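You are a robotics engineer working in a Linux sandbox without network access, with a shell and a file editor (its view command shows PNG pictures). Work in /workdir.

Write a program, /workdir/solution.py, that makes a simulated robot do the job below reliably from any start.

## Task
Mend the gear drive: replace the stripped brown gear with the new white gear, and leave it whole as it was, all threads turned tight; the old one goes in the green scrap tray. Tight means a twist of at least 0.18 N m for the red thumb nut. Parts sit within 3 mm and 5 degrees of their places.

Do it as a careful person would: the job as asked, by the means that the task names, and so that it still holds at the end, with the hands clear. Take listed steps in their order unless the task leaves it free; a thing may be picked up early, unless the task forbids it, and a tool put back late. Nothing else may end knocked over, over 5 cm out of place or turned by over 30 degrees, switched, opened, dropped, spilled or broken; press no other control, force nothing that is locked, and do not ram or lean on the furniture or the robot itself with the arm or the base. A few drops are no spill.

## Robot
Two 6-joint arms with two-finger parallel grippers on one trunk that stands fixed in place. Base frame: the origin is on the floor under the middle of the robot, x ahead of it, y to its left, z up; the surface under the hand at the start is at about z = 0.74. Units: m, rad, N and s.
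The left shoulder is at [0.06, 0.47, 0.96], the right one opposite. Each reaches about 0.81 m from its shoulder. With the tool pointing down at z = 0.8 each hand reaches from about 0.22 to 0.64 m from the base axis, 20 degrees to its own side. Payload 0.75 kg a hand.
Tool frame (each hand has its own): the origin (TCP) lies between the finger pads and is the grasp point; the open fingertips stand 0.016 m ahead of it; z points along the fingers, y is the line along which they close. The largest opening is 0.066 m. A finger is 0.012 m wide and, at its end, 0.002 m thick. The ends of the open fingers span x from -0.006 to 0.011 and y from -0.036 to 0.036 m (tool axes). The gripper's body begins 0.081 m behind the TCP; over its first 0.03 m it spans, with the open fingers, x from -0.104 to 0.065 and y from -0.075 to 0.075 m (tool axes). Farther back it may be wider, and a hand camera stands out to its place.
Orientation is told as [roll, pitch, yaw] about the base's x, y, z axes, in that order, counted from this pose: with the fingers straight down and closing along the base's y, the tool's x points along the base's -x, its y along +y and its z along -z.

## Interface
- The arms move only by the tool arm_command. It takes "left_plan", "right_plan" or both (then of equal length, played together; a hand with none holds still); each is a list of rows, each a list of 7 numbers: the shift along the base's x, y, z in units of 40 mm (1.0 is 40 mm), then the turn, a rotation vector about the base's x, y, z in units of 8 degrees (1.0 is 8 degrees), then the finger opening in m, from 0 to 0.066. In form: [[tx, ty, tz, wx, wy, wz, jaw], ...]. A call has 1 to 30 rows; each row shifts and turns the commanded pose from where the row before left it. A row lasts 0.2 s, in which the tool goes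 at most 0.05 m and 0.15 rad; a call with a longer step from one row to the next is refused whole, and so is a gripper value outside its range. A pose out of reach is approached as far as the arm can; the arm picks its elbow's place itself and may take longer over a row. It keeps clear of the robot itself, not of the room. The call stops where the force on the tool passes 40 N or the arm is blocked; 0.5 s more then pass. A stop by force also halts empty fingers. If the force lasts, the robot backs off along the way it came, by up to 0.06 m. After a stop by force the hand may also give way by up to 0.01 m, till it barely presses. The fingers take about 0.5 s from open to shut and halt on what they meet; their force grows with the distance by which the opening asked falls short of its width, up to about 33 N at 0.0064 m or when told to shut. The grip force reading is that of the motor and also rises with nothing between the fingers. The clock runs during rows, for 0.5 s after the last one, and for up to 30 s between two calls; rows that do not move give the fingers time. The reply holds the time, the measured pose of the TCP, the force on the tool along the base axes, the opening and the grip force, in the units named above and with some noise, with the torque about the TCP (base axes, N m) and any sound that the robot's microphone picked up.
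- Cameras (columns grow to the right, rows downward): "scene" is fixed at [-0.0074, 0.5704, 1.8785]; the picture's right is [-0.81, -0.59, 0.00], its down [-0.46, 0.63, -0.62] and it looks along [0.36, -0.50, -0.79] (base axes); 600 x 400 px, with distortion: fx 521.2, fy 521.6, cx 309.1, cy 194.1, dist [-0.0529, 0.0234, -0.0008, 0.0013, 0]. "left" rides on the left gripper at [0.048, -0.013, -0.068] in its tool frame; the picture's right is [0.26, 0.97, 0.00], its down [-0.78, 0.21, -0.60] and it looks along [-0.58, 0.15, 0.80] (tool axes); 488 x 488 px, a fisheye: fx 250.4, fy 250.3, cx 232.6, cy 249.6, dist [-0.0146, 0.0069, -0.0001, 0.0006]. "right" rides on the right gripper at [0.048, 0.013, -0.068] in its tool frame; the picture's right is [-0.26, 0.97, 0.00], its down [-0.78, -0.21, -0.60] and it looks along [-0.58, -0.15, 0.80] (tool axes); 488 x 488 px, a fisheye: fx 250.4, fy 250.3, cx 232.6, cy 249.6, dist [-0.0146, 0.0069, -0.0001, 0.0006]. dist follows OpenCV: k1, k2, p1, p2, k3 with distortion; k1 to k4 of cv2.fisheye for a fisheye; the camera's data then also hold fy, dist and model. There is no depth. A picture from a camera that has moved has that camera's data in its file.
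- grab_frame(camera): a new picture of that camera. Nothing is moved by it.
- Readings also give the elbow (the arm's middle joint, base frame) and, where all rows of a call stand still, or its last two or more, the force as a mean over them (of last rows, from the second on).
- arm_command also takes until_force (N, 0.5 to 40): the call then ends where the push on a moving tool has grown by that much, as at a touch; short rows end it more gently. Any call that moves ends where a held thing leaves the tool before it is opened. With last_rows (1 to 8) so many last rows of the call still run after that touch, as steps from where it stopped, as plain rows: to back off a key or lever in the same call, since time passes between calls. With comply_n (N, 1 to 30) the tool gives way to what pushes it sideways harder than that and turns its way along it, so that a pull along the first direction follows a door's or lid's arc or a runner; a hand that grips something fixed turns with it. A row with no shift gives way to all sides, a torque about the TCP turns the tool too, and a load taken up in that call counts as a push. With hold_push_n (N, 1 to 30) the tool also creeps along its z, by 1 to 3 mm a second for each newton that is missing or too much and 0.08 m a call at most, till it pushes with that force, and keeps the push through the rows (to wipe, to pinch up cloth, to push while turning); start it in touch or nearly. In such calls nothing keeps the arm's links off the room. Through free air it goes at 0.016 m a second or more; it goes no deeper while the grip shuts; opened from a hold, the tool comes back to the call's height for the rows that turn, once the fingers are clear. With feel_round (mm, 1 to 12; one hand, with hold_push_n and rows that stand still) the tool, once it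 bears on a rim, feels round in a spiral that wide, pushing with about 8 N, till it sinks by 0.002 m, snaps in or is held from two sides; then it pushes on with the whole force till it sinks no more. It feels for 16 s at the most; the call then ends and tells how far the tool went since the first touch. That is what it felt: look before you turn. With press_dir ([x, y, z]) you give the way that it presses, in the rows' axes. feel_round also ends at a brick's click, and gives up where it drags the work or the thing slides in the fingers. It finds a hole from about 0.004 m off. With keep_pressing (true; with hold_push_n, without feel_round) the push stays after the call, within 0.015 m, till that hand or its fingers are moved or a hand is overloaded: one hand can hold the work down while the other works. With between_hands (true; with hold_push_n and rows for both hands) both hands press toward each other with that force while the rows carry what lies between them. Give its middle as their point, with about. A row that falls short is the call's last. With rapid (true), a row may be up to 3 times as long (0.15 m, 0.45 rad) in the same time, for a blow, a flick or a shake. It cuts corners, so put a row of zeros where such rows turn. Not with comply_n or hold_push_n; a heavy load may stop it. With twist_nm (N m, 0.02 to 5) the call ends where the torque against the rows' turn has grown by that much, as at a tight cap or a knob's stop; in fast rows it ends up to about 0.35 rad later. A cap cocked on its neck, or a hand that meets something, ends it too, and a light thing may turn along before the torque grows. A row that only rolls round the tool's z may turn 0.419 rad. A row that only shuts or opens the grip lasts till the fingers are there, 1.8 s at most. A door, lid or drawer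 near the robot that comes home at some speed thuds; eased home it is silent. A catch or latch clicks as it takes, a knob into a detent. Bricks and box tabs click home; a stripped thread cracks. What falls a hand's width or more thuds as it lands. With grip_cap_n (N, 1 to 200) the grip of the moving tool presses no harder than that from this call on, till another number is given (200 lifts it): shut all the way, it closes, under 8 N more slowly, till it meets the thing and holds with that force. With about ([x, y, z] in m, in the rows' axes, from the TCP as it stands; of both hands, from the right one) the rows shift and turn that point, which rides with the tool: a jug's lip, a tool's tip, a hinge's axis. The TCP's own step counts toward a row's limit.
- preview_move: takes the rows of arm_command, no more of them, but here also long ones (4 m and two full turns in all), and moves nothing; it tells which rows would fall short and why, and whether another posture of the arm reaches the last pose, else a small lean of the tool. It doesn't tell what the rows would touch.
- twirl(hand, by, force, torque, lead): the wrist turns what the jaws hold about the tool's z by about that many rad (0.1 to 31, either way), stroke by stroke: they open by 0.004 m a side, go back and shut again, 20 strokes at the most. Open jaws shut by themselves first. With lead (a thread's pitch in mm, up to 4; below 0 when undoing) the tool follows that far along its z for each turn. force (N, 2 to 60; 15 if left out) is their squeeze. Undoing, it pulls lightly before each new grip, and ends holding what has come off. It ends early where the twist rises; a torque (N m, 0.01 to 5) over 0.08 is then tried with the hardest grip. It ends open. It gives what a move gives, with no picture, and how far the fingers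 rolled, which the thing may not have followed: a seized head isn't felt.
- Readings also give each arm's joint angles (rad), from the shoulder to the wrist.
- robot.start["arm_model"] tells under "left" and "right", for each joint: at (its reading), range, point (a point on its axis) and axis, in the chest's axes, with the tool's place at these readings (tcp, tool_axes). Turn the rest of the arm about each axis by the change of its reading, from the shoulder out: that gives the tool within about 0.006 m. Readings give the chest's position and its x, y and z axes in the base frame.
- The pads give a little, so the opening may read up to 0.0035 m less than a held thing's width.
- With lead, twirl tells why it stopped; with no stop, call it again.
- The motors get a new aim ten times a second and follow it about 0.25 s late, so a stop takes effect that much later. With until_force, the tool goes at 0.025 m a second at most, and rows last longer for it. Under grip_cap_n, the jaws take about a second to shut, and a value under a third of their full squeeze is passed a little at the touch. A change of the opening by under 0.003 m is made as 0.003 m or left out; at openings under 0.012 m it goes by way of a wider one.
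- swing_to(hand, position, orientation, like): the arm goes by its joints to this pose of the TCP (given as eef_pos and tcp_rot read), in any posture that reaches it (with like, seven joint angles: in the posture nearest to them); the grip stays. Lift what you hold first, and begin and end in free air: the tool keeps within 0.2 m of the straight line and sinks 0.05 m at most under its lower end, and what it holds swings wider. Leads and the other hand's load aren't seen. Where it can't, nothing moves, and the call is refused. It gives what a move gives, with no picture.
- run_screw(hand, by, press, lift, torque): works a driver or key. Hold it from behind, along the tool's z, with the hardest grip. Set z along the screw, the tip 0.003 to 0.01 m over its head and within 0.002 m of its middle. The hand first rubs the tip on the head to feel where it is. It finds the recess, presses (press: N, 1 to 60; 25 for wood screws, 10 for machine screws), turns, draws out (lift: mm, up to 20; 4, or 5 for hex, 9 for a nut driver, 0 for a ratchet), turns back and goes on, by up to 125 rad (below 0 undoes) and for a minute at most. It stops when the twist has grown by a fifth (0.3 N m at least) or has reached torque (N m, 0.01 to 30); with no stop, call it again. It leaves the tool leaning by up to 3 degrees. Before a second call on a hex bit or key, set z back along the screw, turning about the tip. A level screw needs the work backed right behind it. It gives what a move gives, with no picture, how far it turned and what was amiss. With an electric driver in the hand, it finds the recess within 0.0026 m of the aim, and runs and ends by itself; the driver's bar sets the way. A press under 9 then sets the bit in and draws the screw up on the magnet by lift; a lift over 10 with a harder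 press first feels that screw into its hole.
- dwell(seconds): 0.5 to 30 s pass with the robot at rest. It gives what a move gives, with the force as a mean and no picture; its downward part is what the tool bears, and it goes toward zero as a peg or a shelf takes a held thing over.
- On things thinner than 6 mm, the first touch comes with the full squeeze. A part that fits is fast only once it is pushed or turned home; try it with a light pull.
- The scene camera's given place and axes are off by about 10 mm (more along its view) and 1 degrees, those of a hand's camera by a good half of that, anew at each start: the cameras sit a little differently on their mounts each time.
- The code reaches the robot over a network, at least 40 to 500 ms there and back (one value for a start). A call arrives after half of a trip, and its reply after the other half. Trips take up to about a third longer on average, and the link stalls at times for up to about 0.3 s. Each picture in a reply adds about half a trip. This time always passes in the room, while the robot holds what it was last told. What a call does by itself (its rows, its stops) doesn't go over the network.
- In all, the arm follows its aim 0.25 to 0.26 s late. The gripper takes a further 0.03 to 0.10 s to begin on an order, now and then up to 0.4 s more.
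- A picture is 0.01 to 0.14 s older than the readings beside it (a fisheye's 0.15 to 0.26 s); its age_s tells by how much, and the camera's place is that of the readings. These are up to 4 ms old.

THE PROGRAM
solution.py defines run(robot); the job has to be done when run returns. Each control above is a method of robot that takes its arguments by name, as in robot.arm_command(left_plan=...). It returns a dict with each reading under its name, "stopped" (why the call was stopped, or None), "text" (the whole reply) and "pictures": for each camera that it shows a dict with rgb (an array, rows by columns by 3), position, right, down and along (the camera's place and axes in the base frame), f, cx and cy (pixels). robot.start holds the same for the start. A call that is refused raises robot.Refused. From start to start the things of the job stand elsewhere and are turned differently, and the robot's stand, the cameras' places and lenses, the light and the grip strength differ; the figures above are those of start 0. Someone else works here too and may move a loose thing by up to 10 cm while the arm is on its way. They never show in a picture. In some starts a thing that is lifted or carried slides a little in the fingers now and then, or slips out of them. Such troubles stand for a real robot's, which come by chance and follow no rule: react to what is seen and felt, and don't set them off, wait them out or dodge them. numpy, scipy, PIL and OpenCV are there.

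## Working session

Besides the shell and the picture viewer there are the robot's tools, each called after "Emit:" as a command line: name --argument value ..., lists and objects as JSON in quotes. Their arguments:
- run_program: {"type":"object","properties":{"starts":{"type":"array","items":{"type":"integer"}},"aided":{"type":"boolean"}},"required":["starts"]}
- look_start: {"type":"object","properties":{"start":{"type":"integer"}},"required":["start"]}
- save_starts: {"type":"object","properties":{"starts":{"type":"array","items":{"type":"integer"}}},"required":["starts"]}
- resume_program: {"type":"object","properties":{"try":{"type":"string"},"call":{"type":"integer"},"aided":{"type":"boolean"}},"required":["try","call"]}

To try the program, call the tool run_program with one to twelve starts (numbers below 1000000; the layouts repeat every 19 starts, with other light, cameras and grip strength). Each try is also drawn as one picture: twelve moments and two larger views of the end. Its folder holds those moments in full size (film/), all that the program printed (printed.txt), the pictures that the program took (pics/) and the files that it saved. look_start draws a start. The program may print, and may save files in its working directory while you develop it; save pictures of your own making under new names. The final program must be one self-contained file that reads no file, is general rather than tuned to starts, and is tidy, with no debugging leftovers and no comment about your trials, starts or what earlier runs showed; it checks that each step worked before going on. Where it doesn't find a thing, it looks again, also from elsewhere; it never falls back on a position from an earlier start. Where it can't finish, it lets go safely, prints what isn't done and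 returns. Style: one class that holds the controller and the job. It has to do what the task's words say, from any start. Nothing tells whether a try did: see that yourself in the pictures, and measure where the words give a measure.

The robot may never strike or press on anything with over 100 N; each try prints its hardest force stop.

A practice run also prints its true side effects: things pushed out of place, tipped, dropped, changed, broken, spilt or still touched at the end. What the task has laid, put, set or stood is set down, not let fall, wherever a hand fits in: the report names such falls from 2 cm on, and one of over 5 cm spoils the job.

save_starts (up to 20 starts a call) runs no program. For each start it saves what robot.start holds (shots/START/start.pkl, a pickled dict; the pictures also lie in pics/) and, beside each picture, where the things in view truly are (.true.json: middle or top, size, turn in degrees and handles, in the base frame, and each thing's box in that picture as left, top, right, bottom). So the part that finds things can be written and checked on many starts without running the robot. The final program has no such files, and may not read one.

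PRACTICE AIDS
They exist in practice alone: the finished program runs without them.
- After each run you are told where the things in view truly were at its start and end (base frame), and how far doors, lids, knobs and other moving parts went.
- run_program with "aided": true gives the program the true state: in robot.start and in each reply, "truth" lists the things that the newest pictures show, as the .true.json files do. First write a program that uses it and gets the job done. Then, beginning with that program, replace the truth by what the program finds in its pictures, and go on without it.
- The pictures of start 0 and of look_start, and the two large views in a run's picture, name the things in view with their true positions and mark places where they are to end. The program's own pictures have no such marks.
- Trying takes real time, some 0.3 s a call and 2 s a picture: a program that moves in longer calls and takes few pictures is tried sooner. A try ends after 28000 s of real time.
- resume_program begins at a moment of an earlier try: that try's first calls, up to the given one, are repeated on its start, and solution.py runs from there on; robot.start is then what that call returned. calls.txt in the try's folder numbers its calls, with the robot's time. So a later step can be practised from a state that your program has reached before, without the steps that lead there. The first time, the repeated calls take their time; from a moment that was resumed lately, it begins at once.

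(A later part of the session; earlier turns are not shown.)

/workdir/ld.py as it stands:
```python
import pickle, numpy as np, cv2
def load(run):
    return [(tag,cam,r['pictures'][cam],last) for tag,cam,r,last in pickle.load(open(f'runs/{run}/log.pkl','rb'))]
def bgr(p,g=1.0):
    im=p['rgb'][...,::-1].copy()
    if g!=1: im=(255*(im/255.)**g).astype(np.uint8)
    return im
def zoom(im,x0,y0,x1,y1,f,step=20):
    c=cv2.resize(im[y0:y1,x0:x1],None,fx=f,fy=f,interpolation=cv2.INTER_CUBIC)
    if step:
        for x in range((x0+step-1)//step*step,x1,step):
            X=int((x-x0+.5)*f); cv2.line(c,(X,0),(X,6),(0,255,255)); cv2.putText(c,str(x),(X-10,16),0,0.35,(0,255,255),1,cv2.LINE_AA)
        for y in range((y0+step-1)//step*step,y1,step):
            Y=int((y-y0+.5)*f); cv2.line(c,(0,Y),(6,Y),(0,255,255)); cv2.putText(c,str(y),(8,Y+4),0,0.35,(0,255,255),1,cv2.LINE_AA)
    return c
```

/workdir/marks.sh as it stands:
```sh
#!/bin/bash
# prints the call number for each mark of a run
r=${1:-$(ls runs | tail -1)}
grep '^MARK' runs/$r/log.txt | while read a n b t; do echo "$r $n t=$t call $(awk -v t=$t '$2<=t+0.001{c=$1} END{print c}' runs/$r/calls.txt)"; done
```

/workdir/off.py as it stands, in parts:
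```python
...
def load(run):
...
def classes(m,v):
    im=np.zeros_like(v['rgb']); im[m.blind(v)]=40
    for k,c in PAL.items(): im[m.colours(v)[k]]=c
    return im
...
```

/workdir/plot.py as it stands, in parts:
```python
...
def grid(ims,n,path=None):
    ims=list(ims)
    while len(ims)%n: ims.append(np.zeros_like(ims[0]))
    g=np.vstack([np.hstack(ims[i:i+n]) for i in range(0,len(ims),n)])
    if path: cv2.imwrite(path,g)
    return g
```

```bash
cd /workdir; sed -n '17,175p' runs/014_start4/log.txt | cut -c1-170
```

```text
    fit 17 v14 tray n=80 share=0.81 [-1.7  2.5 -4.1  0.1  1.9  1.3]
    fit 18 v15 tray n=96 share=0.53 [-0.6 -0.5  0.4  0.3  0.7  0.4]
   = tray mid [ 0.6005 -0.027   0.7455] tilt 3 iou 0.90 share 0.67 merit 1.55 T [0.603, -0.028, 0.752] -112.0 0
    fit 19 v17 white n=129 share=0.71 [-0.2 -1.  -3.8  3.4 -8.3 -0.3]
    fit 20 v18 white n=138 share=0.63 [-0.5  1.8  0.2  0.4 -0.8 -0.9]
   = white mid [ 0.2917 -0.0833  0.753 ] tilt 2 iou 0.88 share 0.67 merit 1.57 T [0.293, -0.083, 0.756] -46.0 0
    fit 21 v17 white n=138 share=0.75 [-0.7 -1.3 -2.6 -0.2  0.3  0.1]
    fit 22 v18 white n=139 share=0.68 [-0.6  2.1  1.2 -0.   0.   0. ]
   = white mid [ 0.2923 -0.0833  0.7523] tilt 0 iou 0.87 share 0.72 merit 1.65 T [0.293, -0.083, 0.756] -46.0 0
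    fit 23 v17 white n=84 share=0.59 [ 2.   0.5  3.5  0.2 -3.  -0.1]
    fit 24 v18 white n=84 share=0.60 [-0.2 -0.4 -0.9  1.1  0.1  0.1]
   = white mid [ 0.293  -0.0774  0.7337] tilt 140 iou 0.88 share 0.60 merit 1.06 T [0.293, -0.083, 0.756] -46.0 0
    fit 25 v17 white n=84 share=0.68 [ 1.1  0.5  5.  -0.1  1.5  0. ]
    fit 26 v18 white n=84 share=0.55 [-0.6  0.6 -1.8 -0.2  0.1 -0.1]
   = white mid [ 0.2908 -0.0841  0.7293] tilt 176 iou 0.90 share 0.61 merit 1.04 T [0.293, -0.083, 0.756] -46.0 0
    fit 27 v17 white n=83 share=0.58 [ 0.6 -0.5  2.9 -1.4  1.6 -0.1]
    fit 28 v18 white n=85 share=0.48 [ 0.5 -0.4 -1.  -0.3  1.1  0.1]
   = white mid [ 0.2887 -0.086   0.7349] tilt 166 iou 0.89 share 0.53 merit 1.03 T [0.293, -0.083, 0.756] -46.0 0
    fit 29 v17 white n=84 share=0.60 [-0.4  0.2  0.8 -2.7 -1.3  0.1]
    fit 30 v18 white n=82 share=0.60 [ 0.4  0.8  0.3 -1.   1.1 -0.2]
   = white mid [ 0.292  -0.0846  0.7313] tilt 168 iou 0.87 share 0.60 merit 1.02 T [0.293, -0.083, 0.756] -46.0 0
    fit 31 v17 white n=137 share=0.57 [ 1.7 -1.8 -1.6 -3.4 -7.  -0.1]
    fit 32 v18 white n=139 share=0.47 [-0.4  0.6  0.6  0.2  0.1  0.2]
   = white mid [ 0.2892 -0.0807  0.7556] tilt 12 iou 0.89 share 0.52 merit 1.40 T [0.293, -0.083, 0.756] -46.0 0
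    fit 33 v17 white n=137 share=0.76 [ 1.9 -1.8 -2.7 -0.3 -0.1  0.1]
    fit 34 v18 white n=138 share=0.68 [-2.1 -0.1  1.2 -0.1  0.1  0. ]
   = white mid [ 0.2922 -0.0832  0.7522] tilt 0 iou 0.88 share 0.72 merit 1.65 T [0.293, -0.083, 0.756] -46.0 0
    fit 35 v17 white n=140 share=0.59 [ 0.1  0.8 -2.6 -4.  -1.6  0.4]
    fit 36 v18 white n=136 share=0.50 [ 1.1 -0.5  0.8  0.4 -0.2  0.1]
   = white mid [ 0.2935 -0.0814  0.755 ] tilt 10 iou 0.89 share 0.55 merit 1.43 T [0.293, -0.083, 0.756] -46.0 0
    fit 37 v17 white n=137 share=0.75 [-0.1  1.5 -2.6  0.2 -0.   0. ]
    fit 38 v18 white n=139 share=0.68 [ 1.9 -1.1  1.2 -0.  -0.   0.1]
   = white mid [ 0.2923 -0.0833  0.7522] tilt 0 iou 0.88 share 0.71 merit 1.65 T [0.293, -0.083, 0.756] -46.0 0
MARK unscrew t 49.7
    fit 39 v19 drive n=198 share=0.81 [ 0.1 -0.1  0.   0.1 -0.   0. ]
   shut t 65.1 right [ -2.6 -21.9  62.9]  F [7.9, 8.0, -0.5] Mz 0.11 g 0.0248 33.2
   open t 70.8 right [ -3.9 -21.7  64. ]  F [-0.6, 1.8, -2.9] Mz -0.1 g 0.0408 0.1
   shut t 76.7 right [ -1.7 -21.3  64.7]  F [11.4, 8.3, 0.4] Mz 0.08 g 0.0247 33.2
   open t 82.5 right [ -2.9 -20.4  65.2]  F [2.6, 4.5, -2.8] Mz -0.13 g 0.0406 0.0
   shut t 87.2 right [ -1.7 -21.   64.6]  F [8.9, 7.3, 0.2] Mz 0.07 g 0.0247 32.8
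   open t 93.1 right [ -2.2 -19.4  65.4]  F [5.8, 6.9, -3.5] Mz 0.01 g 0.0406 0.0
   shut t 97.8 right [ -1.8 -20.8  66.1]  F [7.3, 5.9, 0.5] Mz 0.04 g 0.0245 32.8
   open t 103.6 right [ -3.7 -20.7  67. ]  F [3.5, 5.4, -3.5] Mz -0.09 g 0.0405 0.0
   shut t 109.5 right [ -2.4 -21.8  66.4]  F [10.0, 7.2, -0.8] Mz 0.09 g 0.0243 33.0
   open t 115.0 right [ -3.1 -20.7  67.3]  F [6.2, 7.2, -3.2] Mz -0.08 g 0.0403 0.1
   shut t 119.7 right [ -2.3 -21.8  66.9]  F [8.9, 7.8, 0.1] Mz 0.08 g 0.0241 33.3
   open t 125.5 right [ -3.2 -20.2  69.7]  F [9.5, 10.2, -2.4] Mz -0.07 g 0.0401 0.0
   shut t 131.4 right [ -1.3 -20.6  69. ]  F [3.2, 2.8, -0.3] Mz 0.01 g 0.0243 33.1
   open t 138.8 right [ -3.3 -20.5  71.7]  F [0.4, 1.3, -1.8] Mz -0.16 g 0.0401 0.1
   shut t 144.7 right [ -1.9 -20.9  69.5]  F [4.5, 3.8, -0.5] Mz 0.08 g 0.0243 33.4
   open t 152.2 right [ -1.  -19.5  71.7]  F [7.6, 6.7, -2.0] Mz -0.06 g 0.0403 0.1
   shut t 158.3 right [ -1.4 -20.3  70.5]  F [4.6, 4.9, 0.3] Mz 0.11 g 0.0245 33.2
   open t 166.1 right [ -2.  -20.3  72.4]  F [-1.8, -1.4, 0.5] Mz 0.0 g 0.0405 0.1
   shut t 173.2 right [ -2.  -21.6  68.9]  F [-0.2, -1.5, 0.2] Mz 0.09 g 0.0245 32.9
== nut table
MARK nut_table t 180.4
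  aim table [ 0.3375 -0.145   0.7371] tilt 0 z [-0.  0. -1.] grip [ 3.5  0.  10. ] pitch -0.0
    fit 40 v20 nut n=56 share=0.68 [-0.5 -0.1  0.8 -0.4  1.2 -0. ]
  aim table [ 0.3375 -0.145   0.7371] tilt 0 z [-0.02 -0.01 -1.  ] grip [ 3.2 -0.1  9.2] pitch -1.2
   STOP t 188.9 stopped in row 4 (right hand): the force on the tool changed by as much as was asked; the commanded pose now l
   open t 190.3 right [-81.6 -50.4 -10. ]  F [0.8, 1.0, 0.4] Mz 0.06 g 0.0405 0.1
    fit 41 v21 nut n=66 share=0.86 [ 0.5  0.6  1.3 -0.1  0.1 -0. ]
   = nut mid [ 0.3369 -0.1453  0.7465] tilt 0 iou 0.89 share 0.86  T [0.339, -0.144, 0.748] -174.0 0
== bridge table
MARK bridge_table t 192.3
  plan bridge->table 1.5s ('right', (0, 0, 0.04), 'z', array([ 0.,  0., -1.]), 'y', array([-1., -0.,  0.]), 0.528)
    fit 42 v22 drive n=198 share=0.86 [-0.  -0.2  0.2  0.  -0.1 -0. ]
    fit 43 v22 bridge n=135 share=0.89 [-1.  -0.5  0.8 -0.5  1.2 -0.1]
   = bridge mid [ 0.421  -0.0921  0.7897] tilt 1 iou 0.93 share 0.89  T [0.424, -0.09, 0.791] -90.0 0
   shut t 206.2 right [-0.6  4.6 42.7]  F [-5.8, -6.6, 0.8] Mz -0.11 g 0.0289 33.2
  aim table [ 0.525  -0.1775  0.737 ] tilt 0 z [ 0.  0. -1.] grip [3.5 0.  4. ] pitch -0.0
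    fit 44 v23 bridge n=114 share=0.78 [-0.7 -0.5  3.1 -0.1  1.2 -0.3]
  aim table [ 0.525  -0.1775  0.737 ] tilt 0 z [ 0.02 -0.   -1.  ] grip [ 4.  -0.1  0.9] pitch 0.1
   STOP t 217.3 stopped in row 4 (right hand): the force on the tool changed by as much as was asked; the commanded pose now l
   open t 218.3 right [106.1 -80.4  12.6]  F [5.7, 3.2, 0.0] Mz 0.01 g 0.0457 0.0
    fit 45 v24 bridge n=138 share=0.85 [ 2.9 -0.6  0.  -0.1 -0.8  0.4]
   = bridge mid [ 0.5286 -0.1772  0.7589] tilt 1 iou 0.86 share 0.85  T [0.531, -0.175, 0.761] -105.0 0
== black table
MARK black_table t 220.2
  plan black->table 0.3s ('right', (0, 0, 0.031), 'z', array([ 0.,  0., -1.]), 'y', array([-0.71,  0.71,  0.  ]), 0.516)
    fit 46 v25 drive n=82 share=0.97 [ 0.1 -0.1 -0.1 -0.1  0.1 -0.1]
    fit 47 v25 black n=123 share=0.65 [-1.5 -0.8  1.8 -0.5  1.  -0.1]
   = black mid [ 0.4203 -0.1111  0.7863] tilt 1 iou 0.95 share 0.65  T [0.424, -0.109, 0.787] -90.0 0
   shut t 231.2 right [  2.6 -15.7  40.5]  F [-3.0, -2.9, 1.2] Mz -0.07 g 0.0194 32.7
  aim table [ 0.3525 -0.2225  0.737 ] tilt 0 z [ 0.  0. -1.] grip [ 3.5 -0.  10. ] pitch -0.0
    fit 48 v26 black n=93 share=0.54 [-1.9 -1.   2.7 -0.9  1.3  0. ]
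  aim table [ 0.3525 -0.2225  0.737 ] tilt 0 z [ 0.02  0.02 -1.  ] grip [4.7 0.5 7.3] pitch 1.6
   STOP t 240.9 stopped in row 4 (right hand): the force on the tool changed by as much as was asked; the commanded pose now l
   STOP t 242.4 stopped in row 4 (right hand): the force on the tool changed by as much as was asked; the commanded pose now l
   open t 243.3 right [ -65.1 -127.6   10.4]  F [-1.8, -1.2, -0.7] Mz 0.01 g 0.0364 0.1
    fit 49 v27 black n=130 share=0.66 [ 0.1 -0.3  2.2 -1.1  1.4 -0.2]
   = black mid [ 0.3549 -0.2213  0.7568] tilt 2 iou 0.96 share 0.66  T [0.358, -0.22, 0.757] -90.0 0
== brown tray
MARK brown_tray t 245.3
  plan brown->tray 0.9s ('right', (0, 0, 0.02), 'z', array([ 0.15,  0.56, -0.81]), 'y', array([-0.97,  0.26,  0.  ]), 0.435)
    fit 50 v28 drive n=60 share=0.83 [ 0.3  0.4  0.5  0.3  0.1 -0. ]
    fit 51 v28 brown n=106 share=0.66 [ 1.   1.6 -0.2  0.3 -0.1  0. ]
   = brown mid [ 0.4222 -0.0717  0.783 ] tilt 0 iou 0.93 share 0.66  T [0.424, -0.071, 0.786] -90.0 0
   shut t 260.6 right [-0.7 15.4 30.9]  F [1.5, 1.9, 0.6] Mz 0.0 g 0.0182 32.4
  aim tray [ 0.5884 -0.0301  0.7379] tilt 0 z [ 0.41  0.41 -0.81] grip [ 3.5 -0.  10. ] pitch 35.5
    fit 52 v29 brown n=99 share=0.68 [ 1.7  3.4 -0.5  0.3 -0.1  0. ]
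    fit 53 v29 tray n=62 share=0.60 [-0.4  0.3  1.   0.3 -0.4  0.2]
   = tray mid [ 0.6002 -0.0273  0.7465] tilt 2 iou 0.77 share 0.60  T [0.603, -0.028, 0.752] -112.0 0
  aim tray [ 0.5882 -0.0304  0.7391] tilt 0 z [ 0.41  0.41 -0.81] grip [ 0.9 -0.7 12.5] pitch 35.2
   STOP t 271.0 stopped in row 1 (right hand): the force on the tool changed by as much as was asked; the commanded pose now l
   open t 274.3 right [164.4  57.2   4.4]  F [6.3, 4.1, 0.3] Mz 0.01 g 0.0352 0.1
    fit 54 v30 brown n=117 share=0.68 [ 0.  -0.  -2.2  0.5  0.2 -0. ]
   = brown mid [ 0.5905 -0.031   0.755 ] tilt 1 iou 0.95 share 0.68  T [0.591, -0.031, 0.76] -120.0 0
== white seat
MARK white_seat t 276.2
  plan white->seat 0.1s ('right', (0, 0, 0.02), 'z', array([-0.,  0., -1.]), 'y', array([-0.8,  0.6,  0. ]), 0.454)
    fit 55 v31 white n=135 share=0.71 [ 0.4  1.  -2.   0.1 -0.2  0. ]
   = white mid [ 0.2916 -0.0839  0.7501] tilt 0 iou 0.91 share 0.71  T [0.293, -0.083, 0.756] -46.0 0
    fit 56 v32 white n=115 share=0.66 [ 0.3  0.1  2.3  1.  -0.4  0. ]
   = white mid [ 0.2915 -0.0837  0.7525] tilt 1 iou 0.74 share 0.66  T [0.293, -0.083, 0.756] -46.0 0
   shut t 287.9 right [-127.7   12.2   -1.2]  F [-3.6, -5.8, 2.0] Mz 0.02 g 0.0182 33.2
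  aim seat [ 0.4213 -0.0732  0.7667] tilt 0 z [-0. -0. -1.] grip [ 3.5 -0.  10. ] pitch -0.3
    fit 57 v33 white n=94 share=0.66 [ 0.7  2.7  5.  -0.   0.7 -0. ]
  aim seat [ 0.4213 -0.0732  0.7667] tilt 0 z [-0.01  0.   -1.  ] grip [6.3 0.2 5. ] pitch -0.5
   STOP t 299.1 stopped in row 4 (right hand): the force on the tool changed by as much as was asked; the commanded pose now l
The white gear did not go all the way down; trying again.
  aim seat [ 0.4213 -0.0732  0.7667] tilt 0 z [-0.01  0.   -1.  ] grip [6.3 0.2 5. ] pitch -0.5
    fit 58 v34 white n=93 share=0.69 [ 0.3  0.4  0.9  0.3 -0.2  0. ]
  aim seat [ 0.4213 -0.0732  0.7667] tilt 0 z [-0.01  0.   -1.  ] grip [6.7 0.4 4.2] pitch -0.2
   STOP t 311.1 stopped in row 4 (right hand): the force on the tool changed by as much as was asked; the commanded pose now l
The white gear did not go all the way down; trying again.
  aim table [ 0.325  -0.0075  0.7367] tilt 0 z [-0.01  0.   -1.  ] grip [6.7 0.4 4.2] pitch -0.2
    fit 59 v35 white n=90 share=0.67 [-1.7 -2.8 -2.1 -3.   1.6 -0. ]
  aim table [ 0.325  -0.0075  0.7367] tilt 0 z [-0.05 -0.04 -1.  ] grip [ 4.7 -0.3  6.3] pitch -3.5
   open t 322.5 right [-93.2  92.3  -1.3]  F [-1.6, -1.2, -0.2] Mz -0.03 g 0.0352 0.1
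    fit 60 v36 white n=127 share=0.75 [-0.3  0.5 -2.  -0.4  0.1 -0. ]
   = white mid [ 0.3259 -0.0047  0.7512] tilt 0 iou 0.60 share 0.75  T [0.328, -0.003, 0.756] -40.0 0
  plan white->seat 0.0s ('right', (0, 0, 0.02), 'z', array([-0.,  0., -1.]), 'y', array([-0.86,  0.5 ,  0.  ]), 0.539)
    fit 61 v37 white n=134 share=0.69 [-0.3 -0.2 -0.4 -0.2 -0.2  0.1]
   = white mid [ 0.3263 -0.0047  0.7508] tilt 1 iou 0.59 share 0.69  T [0.328, -0.003, 0.756] -40.0 0
    fit 62 v38 white n=117 share=0.66 [ 0.4  0.4  1.5  1.1 -0.5  0.2]
   = white mid [ 0.326  -0.0048  0.7523] tilt 1 iou 0.59 share 0.66  T [0.328, -0.003, 0.756] -40.0 0
   shut t 333.0 right [-92.1  90.7  -1.5]  F [-7.4, -10.5, 2.5] Mz 0.08 g 0.0182 33.0
  aim seat [ 0.4213 -0.0732  0.7667] tilt 0 z [-0. -0. -1.] grip [ 3.5 -0.  10. ] pitch -0.4
    fit 63 v39 white n=100 share=0.67 [ 0.8  2.6  4.7  0.2  0.3 -0. ]
  aim seat [ 0.4213 -0.0732  0.7667] tilt 0 z [-0.01  0.   -1.  ] grip [6.2 0.2 5.3] pitch -0.2
   STOP t 344.5 stopped in row 3 (right hand): the force on the tool changed by as much as was asked; the commanded pose now l
The white gear did not go all the way down; trying again.
  aim seat [ 0.4213 -0.0732  0.7667] tilt 0 z [-0.01  0.   -1.  ] grip [6.2 0.2 5.3] pitch -0.2
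    fit 64 v40 white n=95 share=0.69 [ 0.2  0.2  0.4  0.2 -0.1  0. ]
  aim seat [ 0.4213 -0.0732  0.7667] tilt 0 z [-0.  0. -1.] grip [6.3 0.3 4.8] pitch 0.0
   STOP t 358.7 stopped in row 4 (right hand): the force on the tool changed by as much as was asked; the commanded pose now l
The white gear did not go all the way down; trying again.
  aim table [ 0.325  -0.0625  0.7367] tilt 0 z [-0.  0. -1.] grip [6.3 0.3 4.8] pitch 0.0
    fit 65 v41 white n=88 share=0.69 [-1.4 -2.6 -0.6 -3.6  1.7 -0. ]
  aim table [ 0.325  -0.0625  0.7367] tilt 0 z [-0.05 -0.05 -1.  ] grip [ 4.8 -0.1  5.4] pitch -3.9
   STOP t 374.1 stopped in row 4 (right hand): the force on the tool changed by as much as was asked; the commanded pose now l
The white gear did not go all the way down; trying again.
  aim table [ 0.325  -0.0625  0.7367] tilt 0 z [-0.05 -0.05 -1.  ] grip [ 4.8 -0.1  5.4] pitch -3.9
    fit 66 v42 white n=88 share=0.71 [-0.1  0.1 -0.   0.2  0.2  0. ]
  aim table [ 0.325  -0.0625  0.7367] tilt 0 z [-0.05 -0.05 -1.  ] grip [ 4.8 -0.2  5.5] pitch -3.8
   STOP t 382.3 stopped in row 4 (right hand): the force on the tool changed by as much as was asked; the commanded pose now l
The white gear did not go all the way down; trying again.
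  aim table [ 0.325  -0.0625  0.7367] tilt 0 z [-0.05 -0.05 -1.  ] grip [ 4.8 -0.2  5.5] pitch -3.8
```

View /workdir/runs/014_start4/film.png

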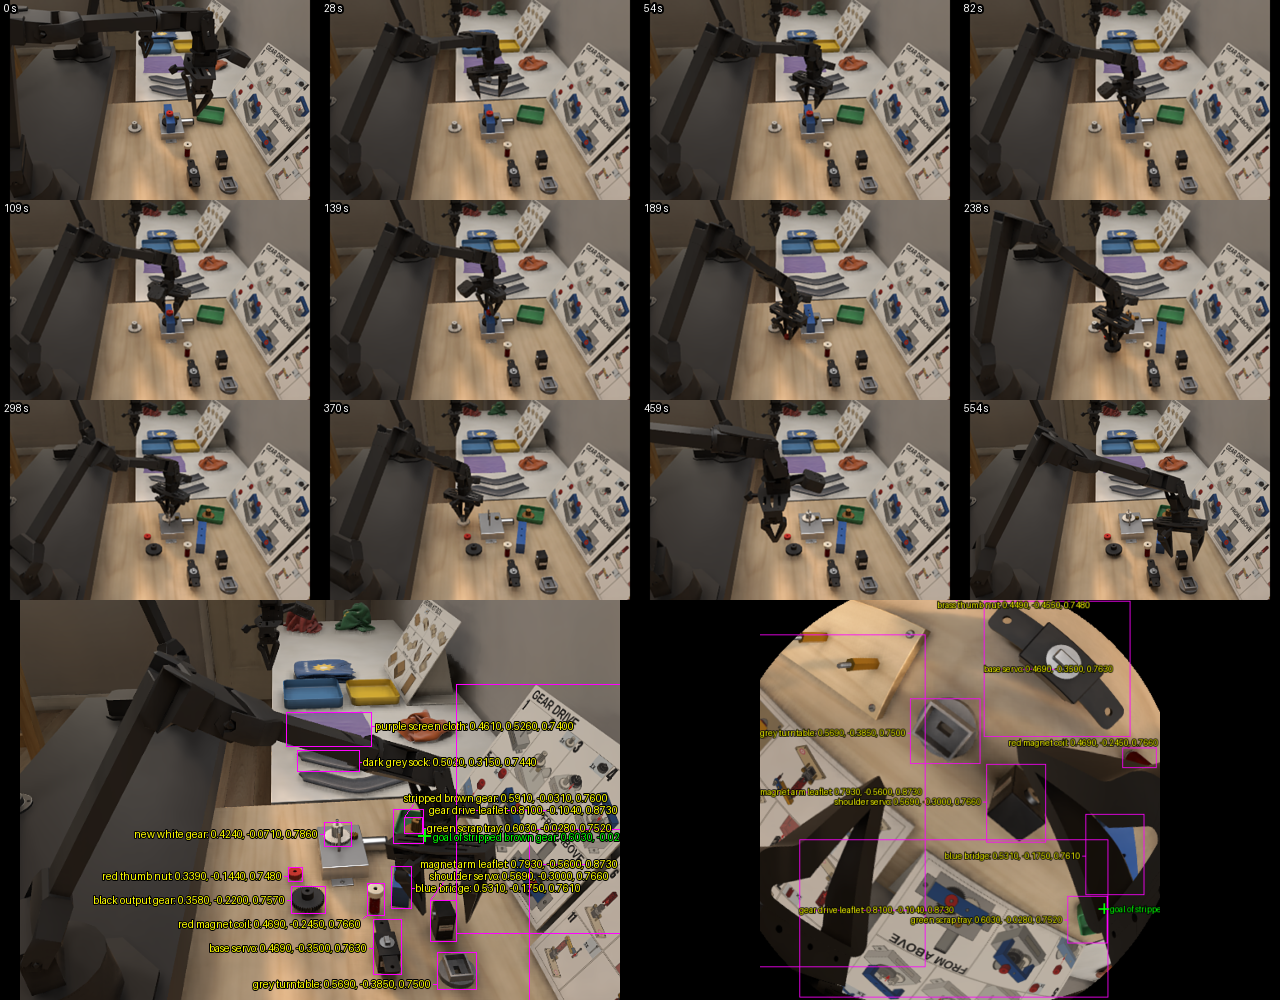

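```bash
cd /workdir && cat > fs.py <<'E'
"""fs.py run fitnumbers [x0,y0,x1,y1] [zoom] [cols]: sheet of drawn fits"""
import sys,glob,cv2
from plot import grid
run=sys.argv[1]; ns=[int(a) for a in sys.argv[2].split(',')]
b=[int(a) for a in sys.argv[3].split(',')] if len(sys.argv)>3 else [0,0,488,488]
z=float(sys.argv[4]) if len(sys.argv)>4 else 1; cols=int(sys.argv[5]) if len(sys.argv)>5 else 3
ims=[]
for n in ns:
    im=cv2.imread(glob.glob(f'runs/{run}/fits/{n:03d}_*')[0])[2*b[1]:2*b[3],2*b[0]:2*b[2]]
    im=((im/255.)**0.75*255).astype('uint8')
    im=cv2.resize(im,None,fx=z/2,fy=z/2,interpolation=cv2.INTER_CUBIC if z>2 else cv2.INTER_AREA); cv2.putText(im,str(n),(5,20),0,.7,(255,0,255),2); ims.append(im)
grid(ims,cols,'v/a.png')
E
python fs.py 014_start4 56,57,59,48,44,52 120,100,380,340 2 3; grep -n "white" runs/014_start4/log.txt | sed -n '60,200p' | grep -v "fit " | cut -c1-150 | tail -32
```

```text
211:   = white mid [0.3721 0.1585 0.79  ] tilt 170 iou 0.59 share 0.12 merit 0.70 T [0.424, -0.071, 0.786] -56.0 0
214:   = white mid [0.3702 0.1602 0.7826] tilt 161 iou 0.57 share 0.12 merit 0.68 T [0.424, -0.071, 0.786] -56.0 0
217:   = white mid [0.3723 0.156  0.7995] tilt 165 iou 0.59 share 0.12 merit 0.70 T [0.424, -0.071, 0.786] -56.0 0
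220:   = white mid [0.3693 0.1596 0.7882] tilt 169 iou 0.59 share 0.12 merit 0.70 T [0.424, -0.071, 0.786] -56.0 0
223:   = white mid [0.3677 0.1562 0.7843] tilt 171 iou 0.58 share 0.14 merit 0.71 T [0.424, -0.071, 0.786] -56.0 0
226:   = white mid [ 0.6757 -0.0455  0.8078] tilt 108 iou 0.63 share 0.32 merit 0.36 T [0.424, -0.071, 0.786] -56.0 0
229:   = white mid [ 0.668  -0.0495  0.8087] tilt 108 iou 0.68 share 0.34 merit 0.45 T [0.424, -0.071, 0.786] -56.0 0
232:   = white mid [ 0.6765 -0.0449  0.8056] tilt 115 iou 0.61 share 0.31 merit 0.33 T [0.424, -0.071, 0.786] -56.0 0
235:   = white mid [ 0.6703 -0.0496  0.8068] tilt 110 iou 0.66 share 0.33 merit 0.44 T [0.424, -0.071, 0.786] -56.0 0
238:   = white mid [ 0.6714 -0.0404  0.8047] tilt 117 iou 0.62 share 0.33 merit 0.39 T [0.424, -0.071, 0.786] -56.0 0
241:   = white mid [ 0.71   -0.2909  0.8093] tilt 136 iou 0.47 share 0.28 merit 0.74 T [0.424, -0.071, 0.786] -56.0 0
244:   = white mid [ 0.7082 -0.2906  0.8138] tilt 136 iou 0.48 share 0.24 merit 0.66 T [0.424, -0.071, 0.786] -56.0 0
247:   = white mid [ 0.7075 -0.2889  0.8096] tilt 141 iou 0.47 share 0.29 merit 0.75 T [0.424, -0.071, 0.786] -56.0 0
250:   = white mid [ 0.7109 -0.2933  0.8111] tilt 122 iou 0.47 share 0.29 merit 0.75 T [0.424, -0.071, 0.786] -56.0 0
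253:   = white mid [ 0.7077 -0.2907  0.8157] tilt 135 iou 0.48 share 0.28 merit 0.66 T [0.424, -0.071, 0.786] -56.0 0
256:   = white mid [ 0.6996 -0.2879  0.8237] tilt 42 iou 0.44 share 0.29 merit 0.49 T [0.424, -0.071, 0.786] -56.0 0
259:   = white mid [ 0.7078 -0.2898  0.8115] tilt 145 iou 0.47 share 0.29 merit 0.75 T [0.424, -0.071, 0.786] -56.0 0
262:   = white mid [ 0.6748 -0.3711  0.8383] tilt 118 iou 0.44 share 0.30 merit -0.90 T [0.424, -0.071, 0.786] -56.0 0
265:   = white mid [ 0.6774 -0.3715  0.8408] tilt 99 iou 0.44 share 0.32 merit -0.81 T [0.424, -0.071, 0.786] -56.0 0
268:   = white mid [ 0.6741 -0.3684  0.8454] tilt 121 iou 0.40 share 0.22 merit -1.19 T [0.424, -0.071, 0.786] -56.0 0
271:   = white mid [ 0.6736 -0.3717  0.8446] tilt 135 iou 0.40 share 0.23 merit -1.12 T [0.424, -0.071, 0.786] -56.0 0
274:   = white mid [ 0.5617 -0.3884  0.7444] tilt 174 iou 0.62 share 0.57 merit 1.03 T [0.424, -0.071, 0.786] -56.0 0
277:   = white mid [ 0.5668 -0.3867  0.7529] tilt 38 iou 0.62 share 0.40 merit 0.82 T [0.424, -0.071, 0.786] -56.0 0
280:   = white mid [ 0.5687 -0.3892  0.7403] tilt 156 iou 0.62 share 0.54 merit 0.88 T [0.424, -0.071, 0.786] -56.0 0
283:   = white mid [ 0.5639 -0.3837  0.7438] tilt 157 iou 0.64 share 0.62 merit 1.06 T [0.424, -0.071, 0.786] -56.0 0
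286:   = white mid [ 0.5626 -0.3856  0.7602] tilt 12 iou 0.59 share 0.41 merit 1.01 T [0.424, -0.071, 0.786] -56.0 0
289:   = white mid [ 0.5623 -0.3842  0.7538] tilt 1 iou 0.57 share 0.40 merit 1.03 T [0.424, -0.071, 0.786] -56.0 0
292:   = white mid [ 0.5639 -0.3839  0.7437] tilt 158 iou 0.65 share 0.62 merit 1.06 T [0.424, -0.071, 0.786] -56.0 0
295:   = white mid [ 0.5608 -0.3888  0.744 ] tilt 177 iou 0.63 share 0.50 merit 0.97 T [0.424, -0.071, 0.786] -56.0 0
296:  plan white->seat 0.0s None
297:  plan white->table 0.1s None
310:<run_path>.Unfinished: the white gear lies where the fingers can't get at it
```

View /workdir/v/a.png

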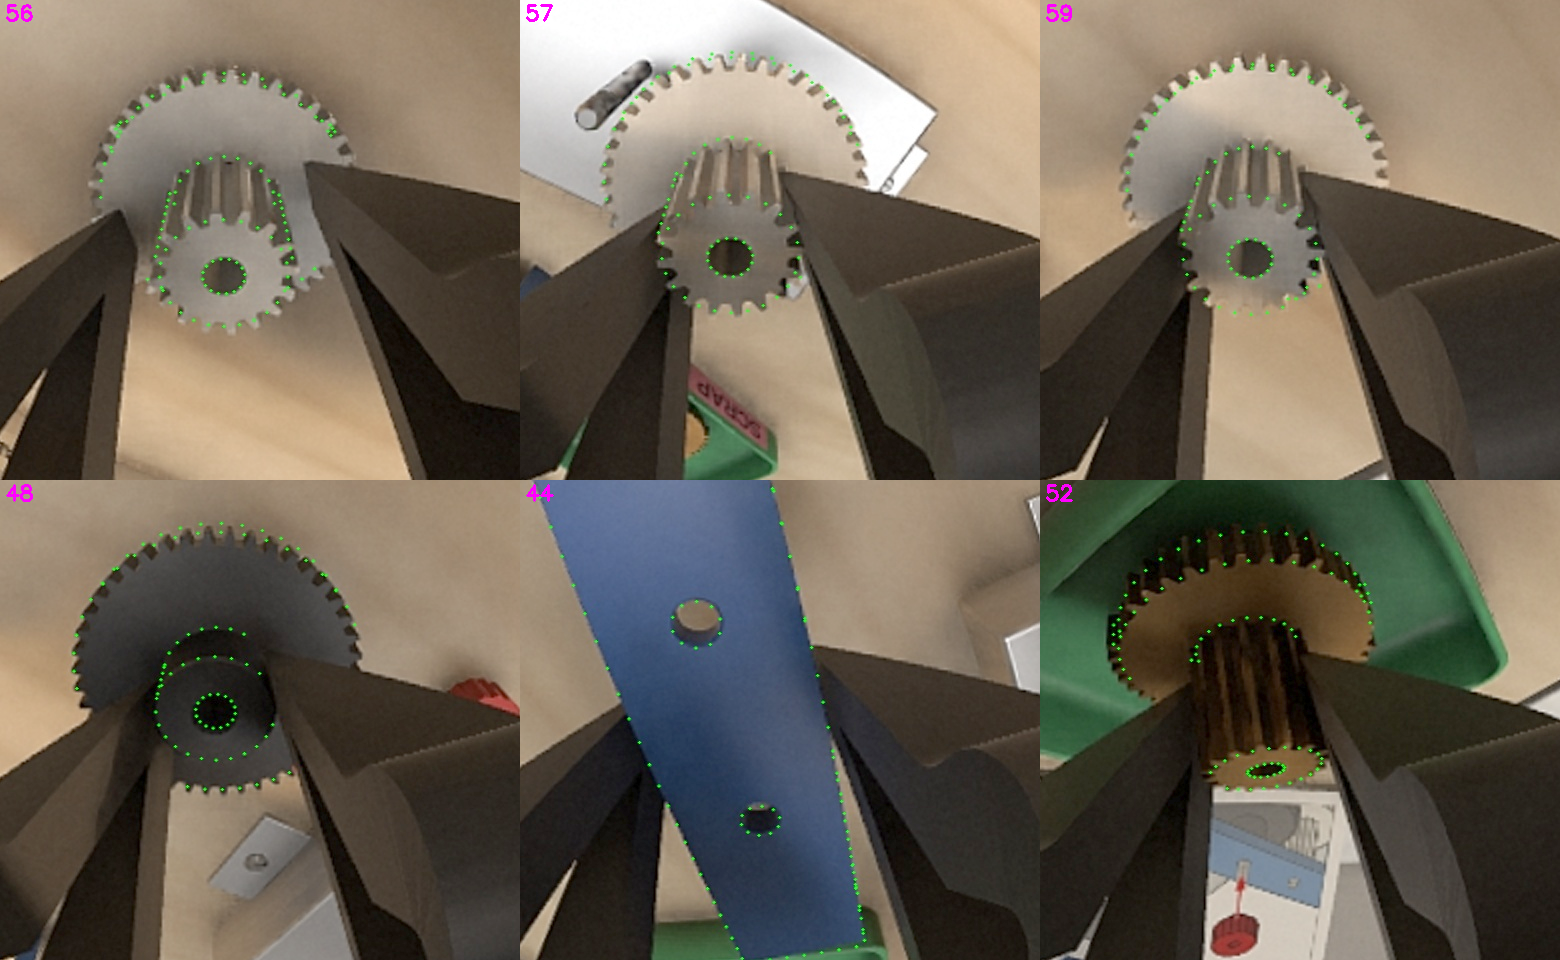

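```bash
cd /workdir && grep -n -B8 "is not where" runs/014_start4/log.txt | cut -c1-150; ls runs/014_start4/fits | sed -n '66,80p' | tr '\n' ' '; ./marks.sh 014_start4
```

```text
194-   = white mid [ 0.3272 -0.0593  0.7528] tilt 0 iou 0.59 share 0.69  T [0.329, -0.059, 0.756] -41.0 0
195-   shut t 424.9 right [-91.8  36.5  -0.6]  F [6.5, 8.6, -0.6] Mz 0.04 g 0.0182 33.0
196-  aim seat [ 0.4213 -0.0732  0.7667] tilt 0 z [-0. -0. -1.] grip [ 3.5 -0.  10. ] pitch -0.2
197-    fit 73 v49 white n=101 share=0.67 [ 1.2  4.   4.2  0.8 -0.  -0. ]
198-  aim seat [ 0.4213 -0.0732  0.7667] tilt 0 z [ 0.    0.01 -1.  ] grip [7.4 0.2 5.8] pitch 0.6
199-   open t 436.9 right [ 5.2 24.2 28.3]  F [1.8, 2.9, -0.2] Mz -0.04 g 0.0352 0.1
200-    fit 74 v50 white n=102 share=0.65 [ 2.1  1.1 -2.3  0.   0.1 -0.1]
201-   = white mid [ 0.4234 -0.0722  0.7809] tilt 0 iou 0.00 share 0.65  T [0.424, -0.071, 0.786] -56.0 0
202:The white gear is not where it was expected; trying again.
066_white.jpg 067_white.jpg 068_white.jpg 069_white.jpg 070_white.jpg 071_white.jpg 072_white.jpg 073_white.jpg 074_white.jpg 075_white.jpg 076_white.jpg 077_white.jpg 078_white.jpg 079_white.jpg 080_white.jpg 014_start4 unscrew t=49.7 call 39
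014_start4 nut_table t=180.4 call 103
014_start4 bridge_table t=192.3 call 110
014_start4 black_table t=220.2 call 128
014_start4 brown_tray t=245.3 call 145
014_start4 white_seat t=276.2 call 164
014_start4 end t=553.8 call 347
```

```bash
cd /workdir && cat > t10.py <<'E'
from off import *
V=load('014_start4'); ims=[]
for i in (33,50,51,52,53,36,37):
    m,v=V[i]
    r,g,b=np.log(cv2.GaussianBlur(v['image'],(0,0),0.8)+4).transpose(2,0,1)
    w=np.clip((r-b+0.1)/0.5*255,0,255).astype(np.uint8)
    ims+=[bgr(v)[:340,70:400],cv2.applyColorMap(w,cv2.COLORMAP_JET)[:340,70:400],classes(m,v)[:340,70:400]] if i in (33,50,51,52,37) else []
grid(ims,6,'v/a.png')
E
python t10.py
```

```text
(no output)
```

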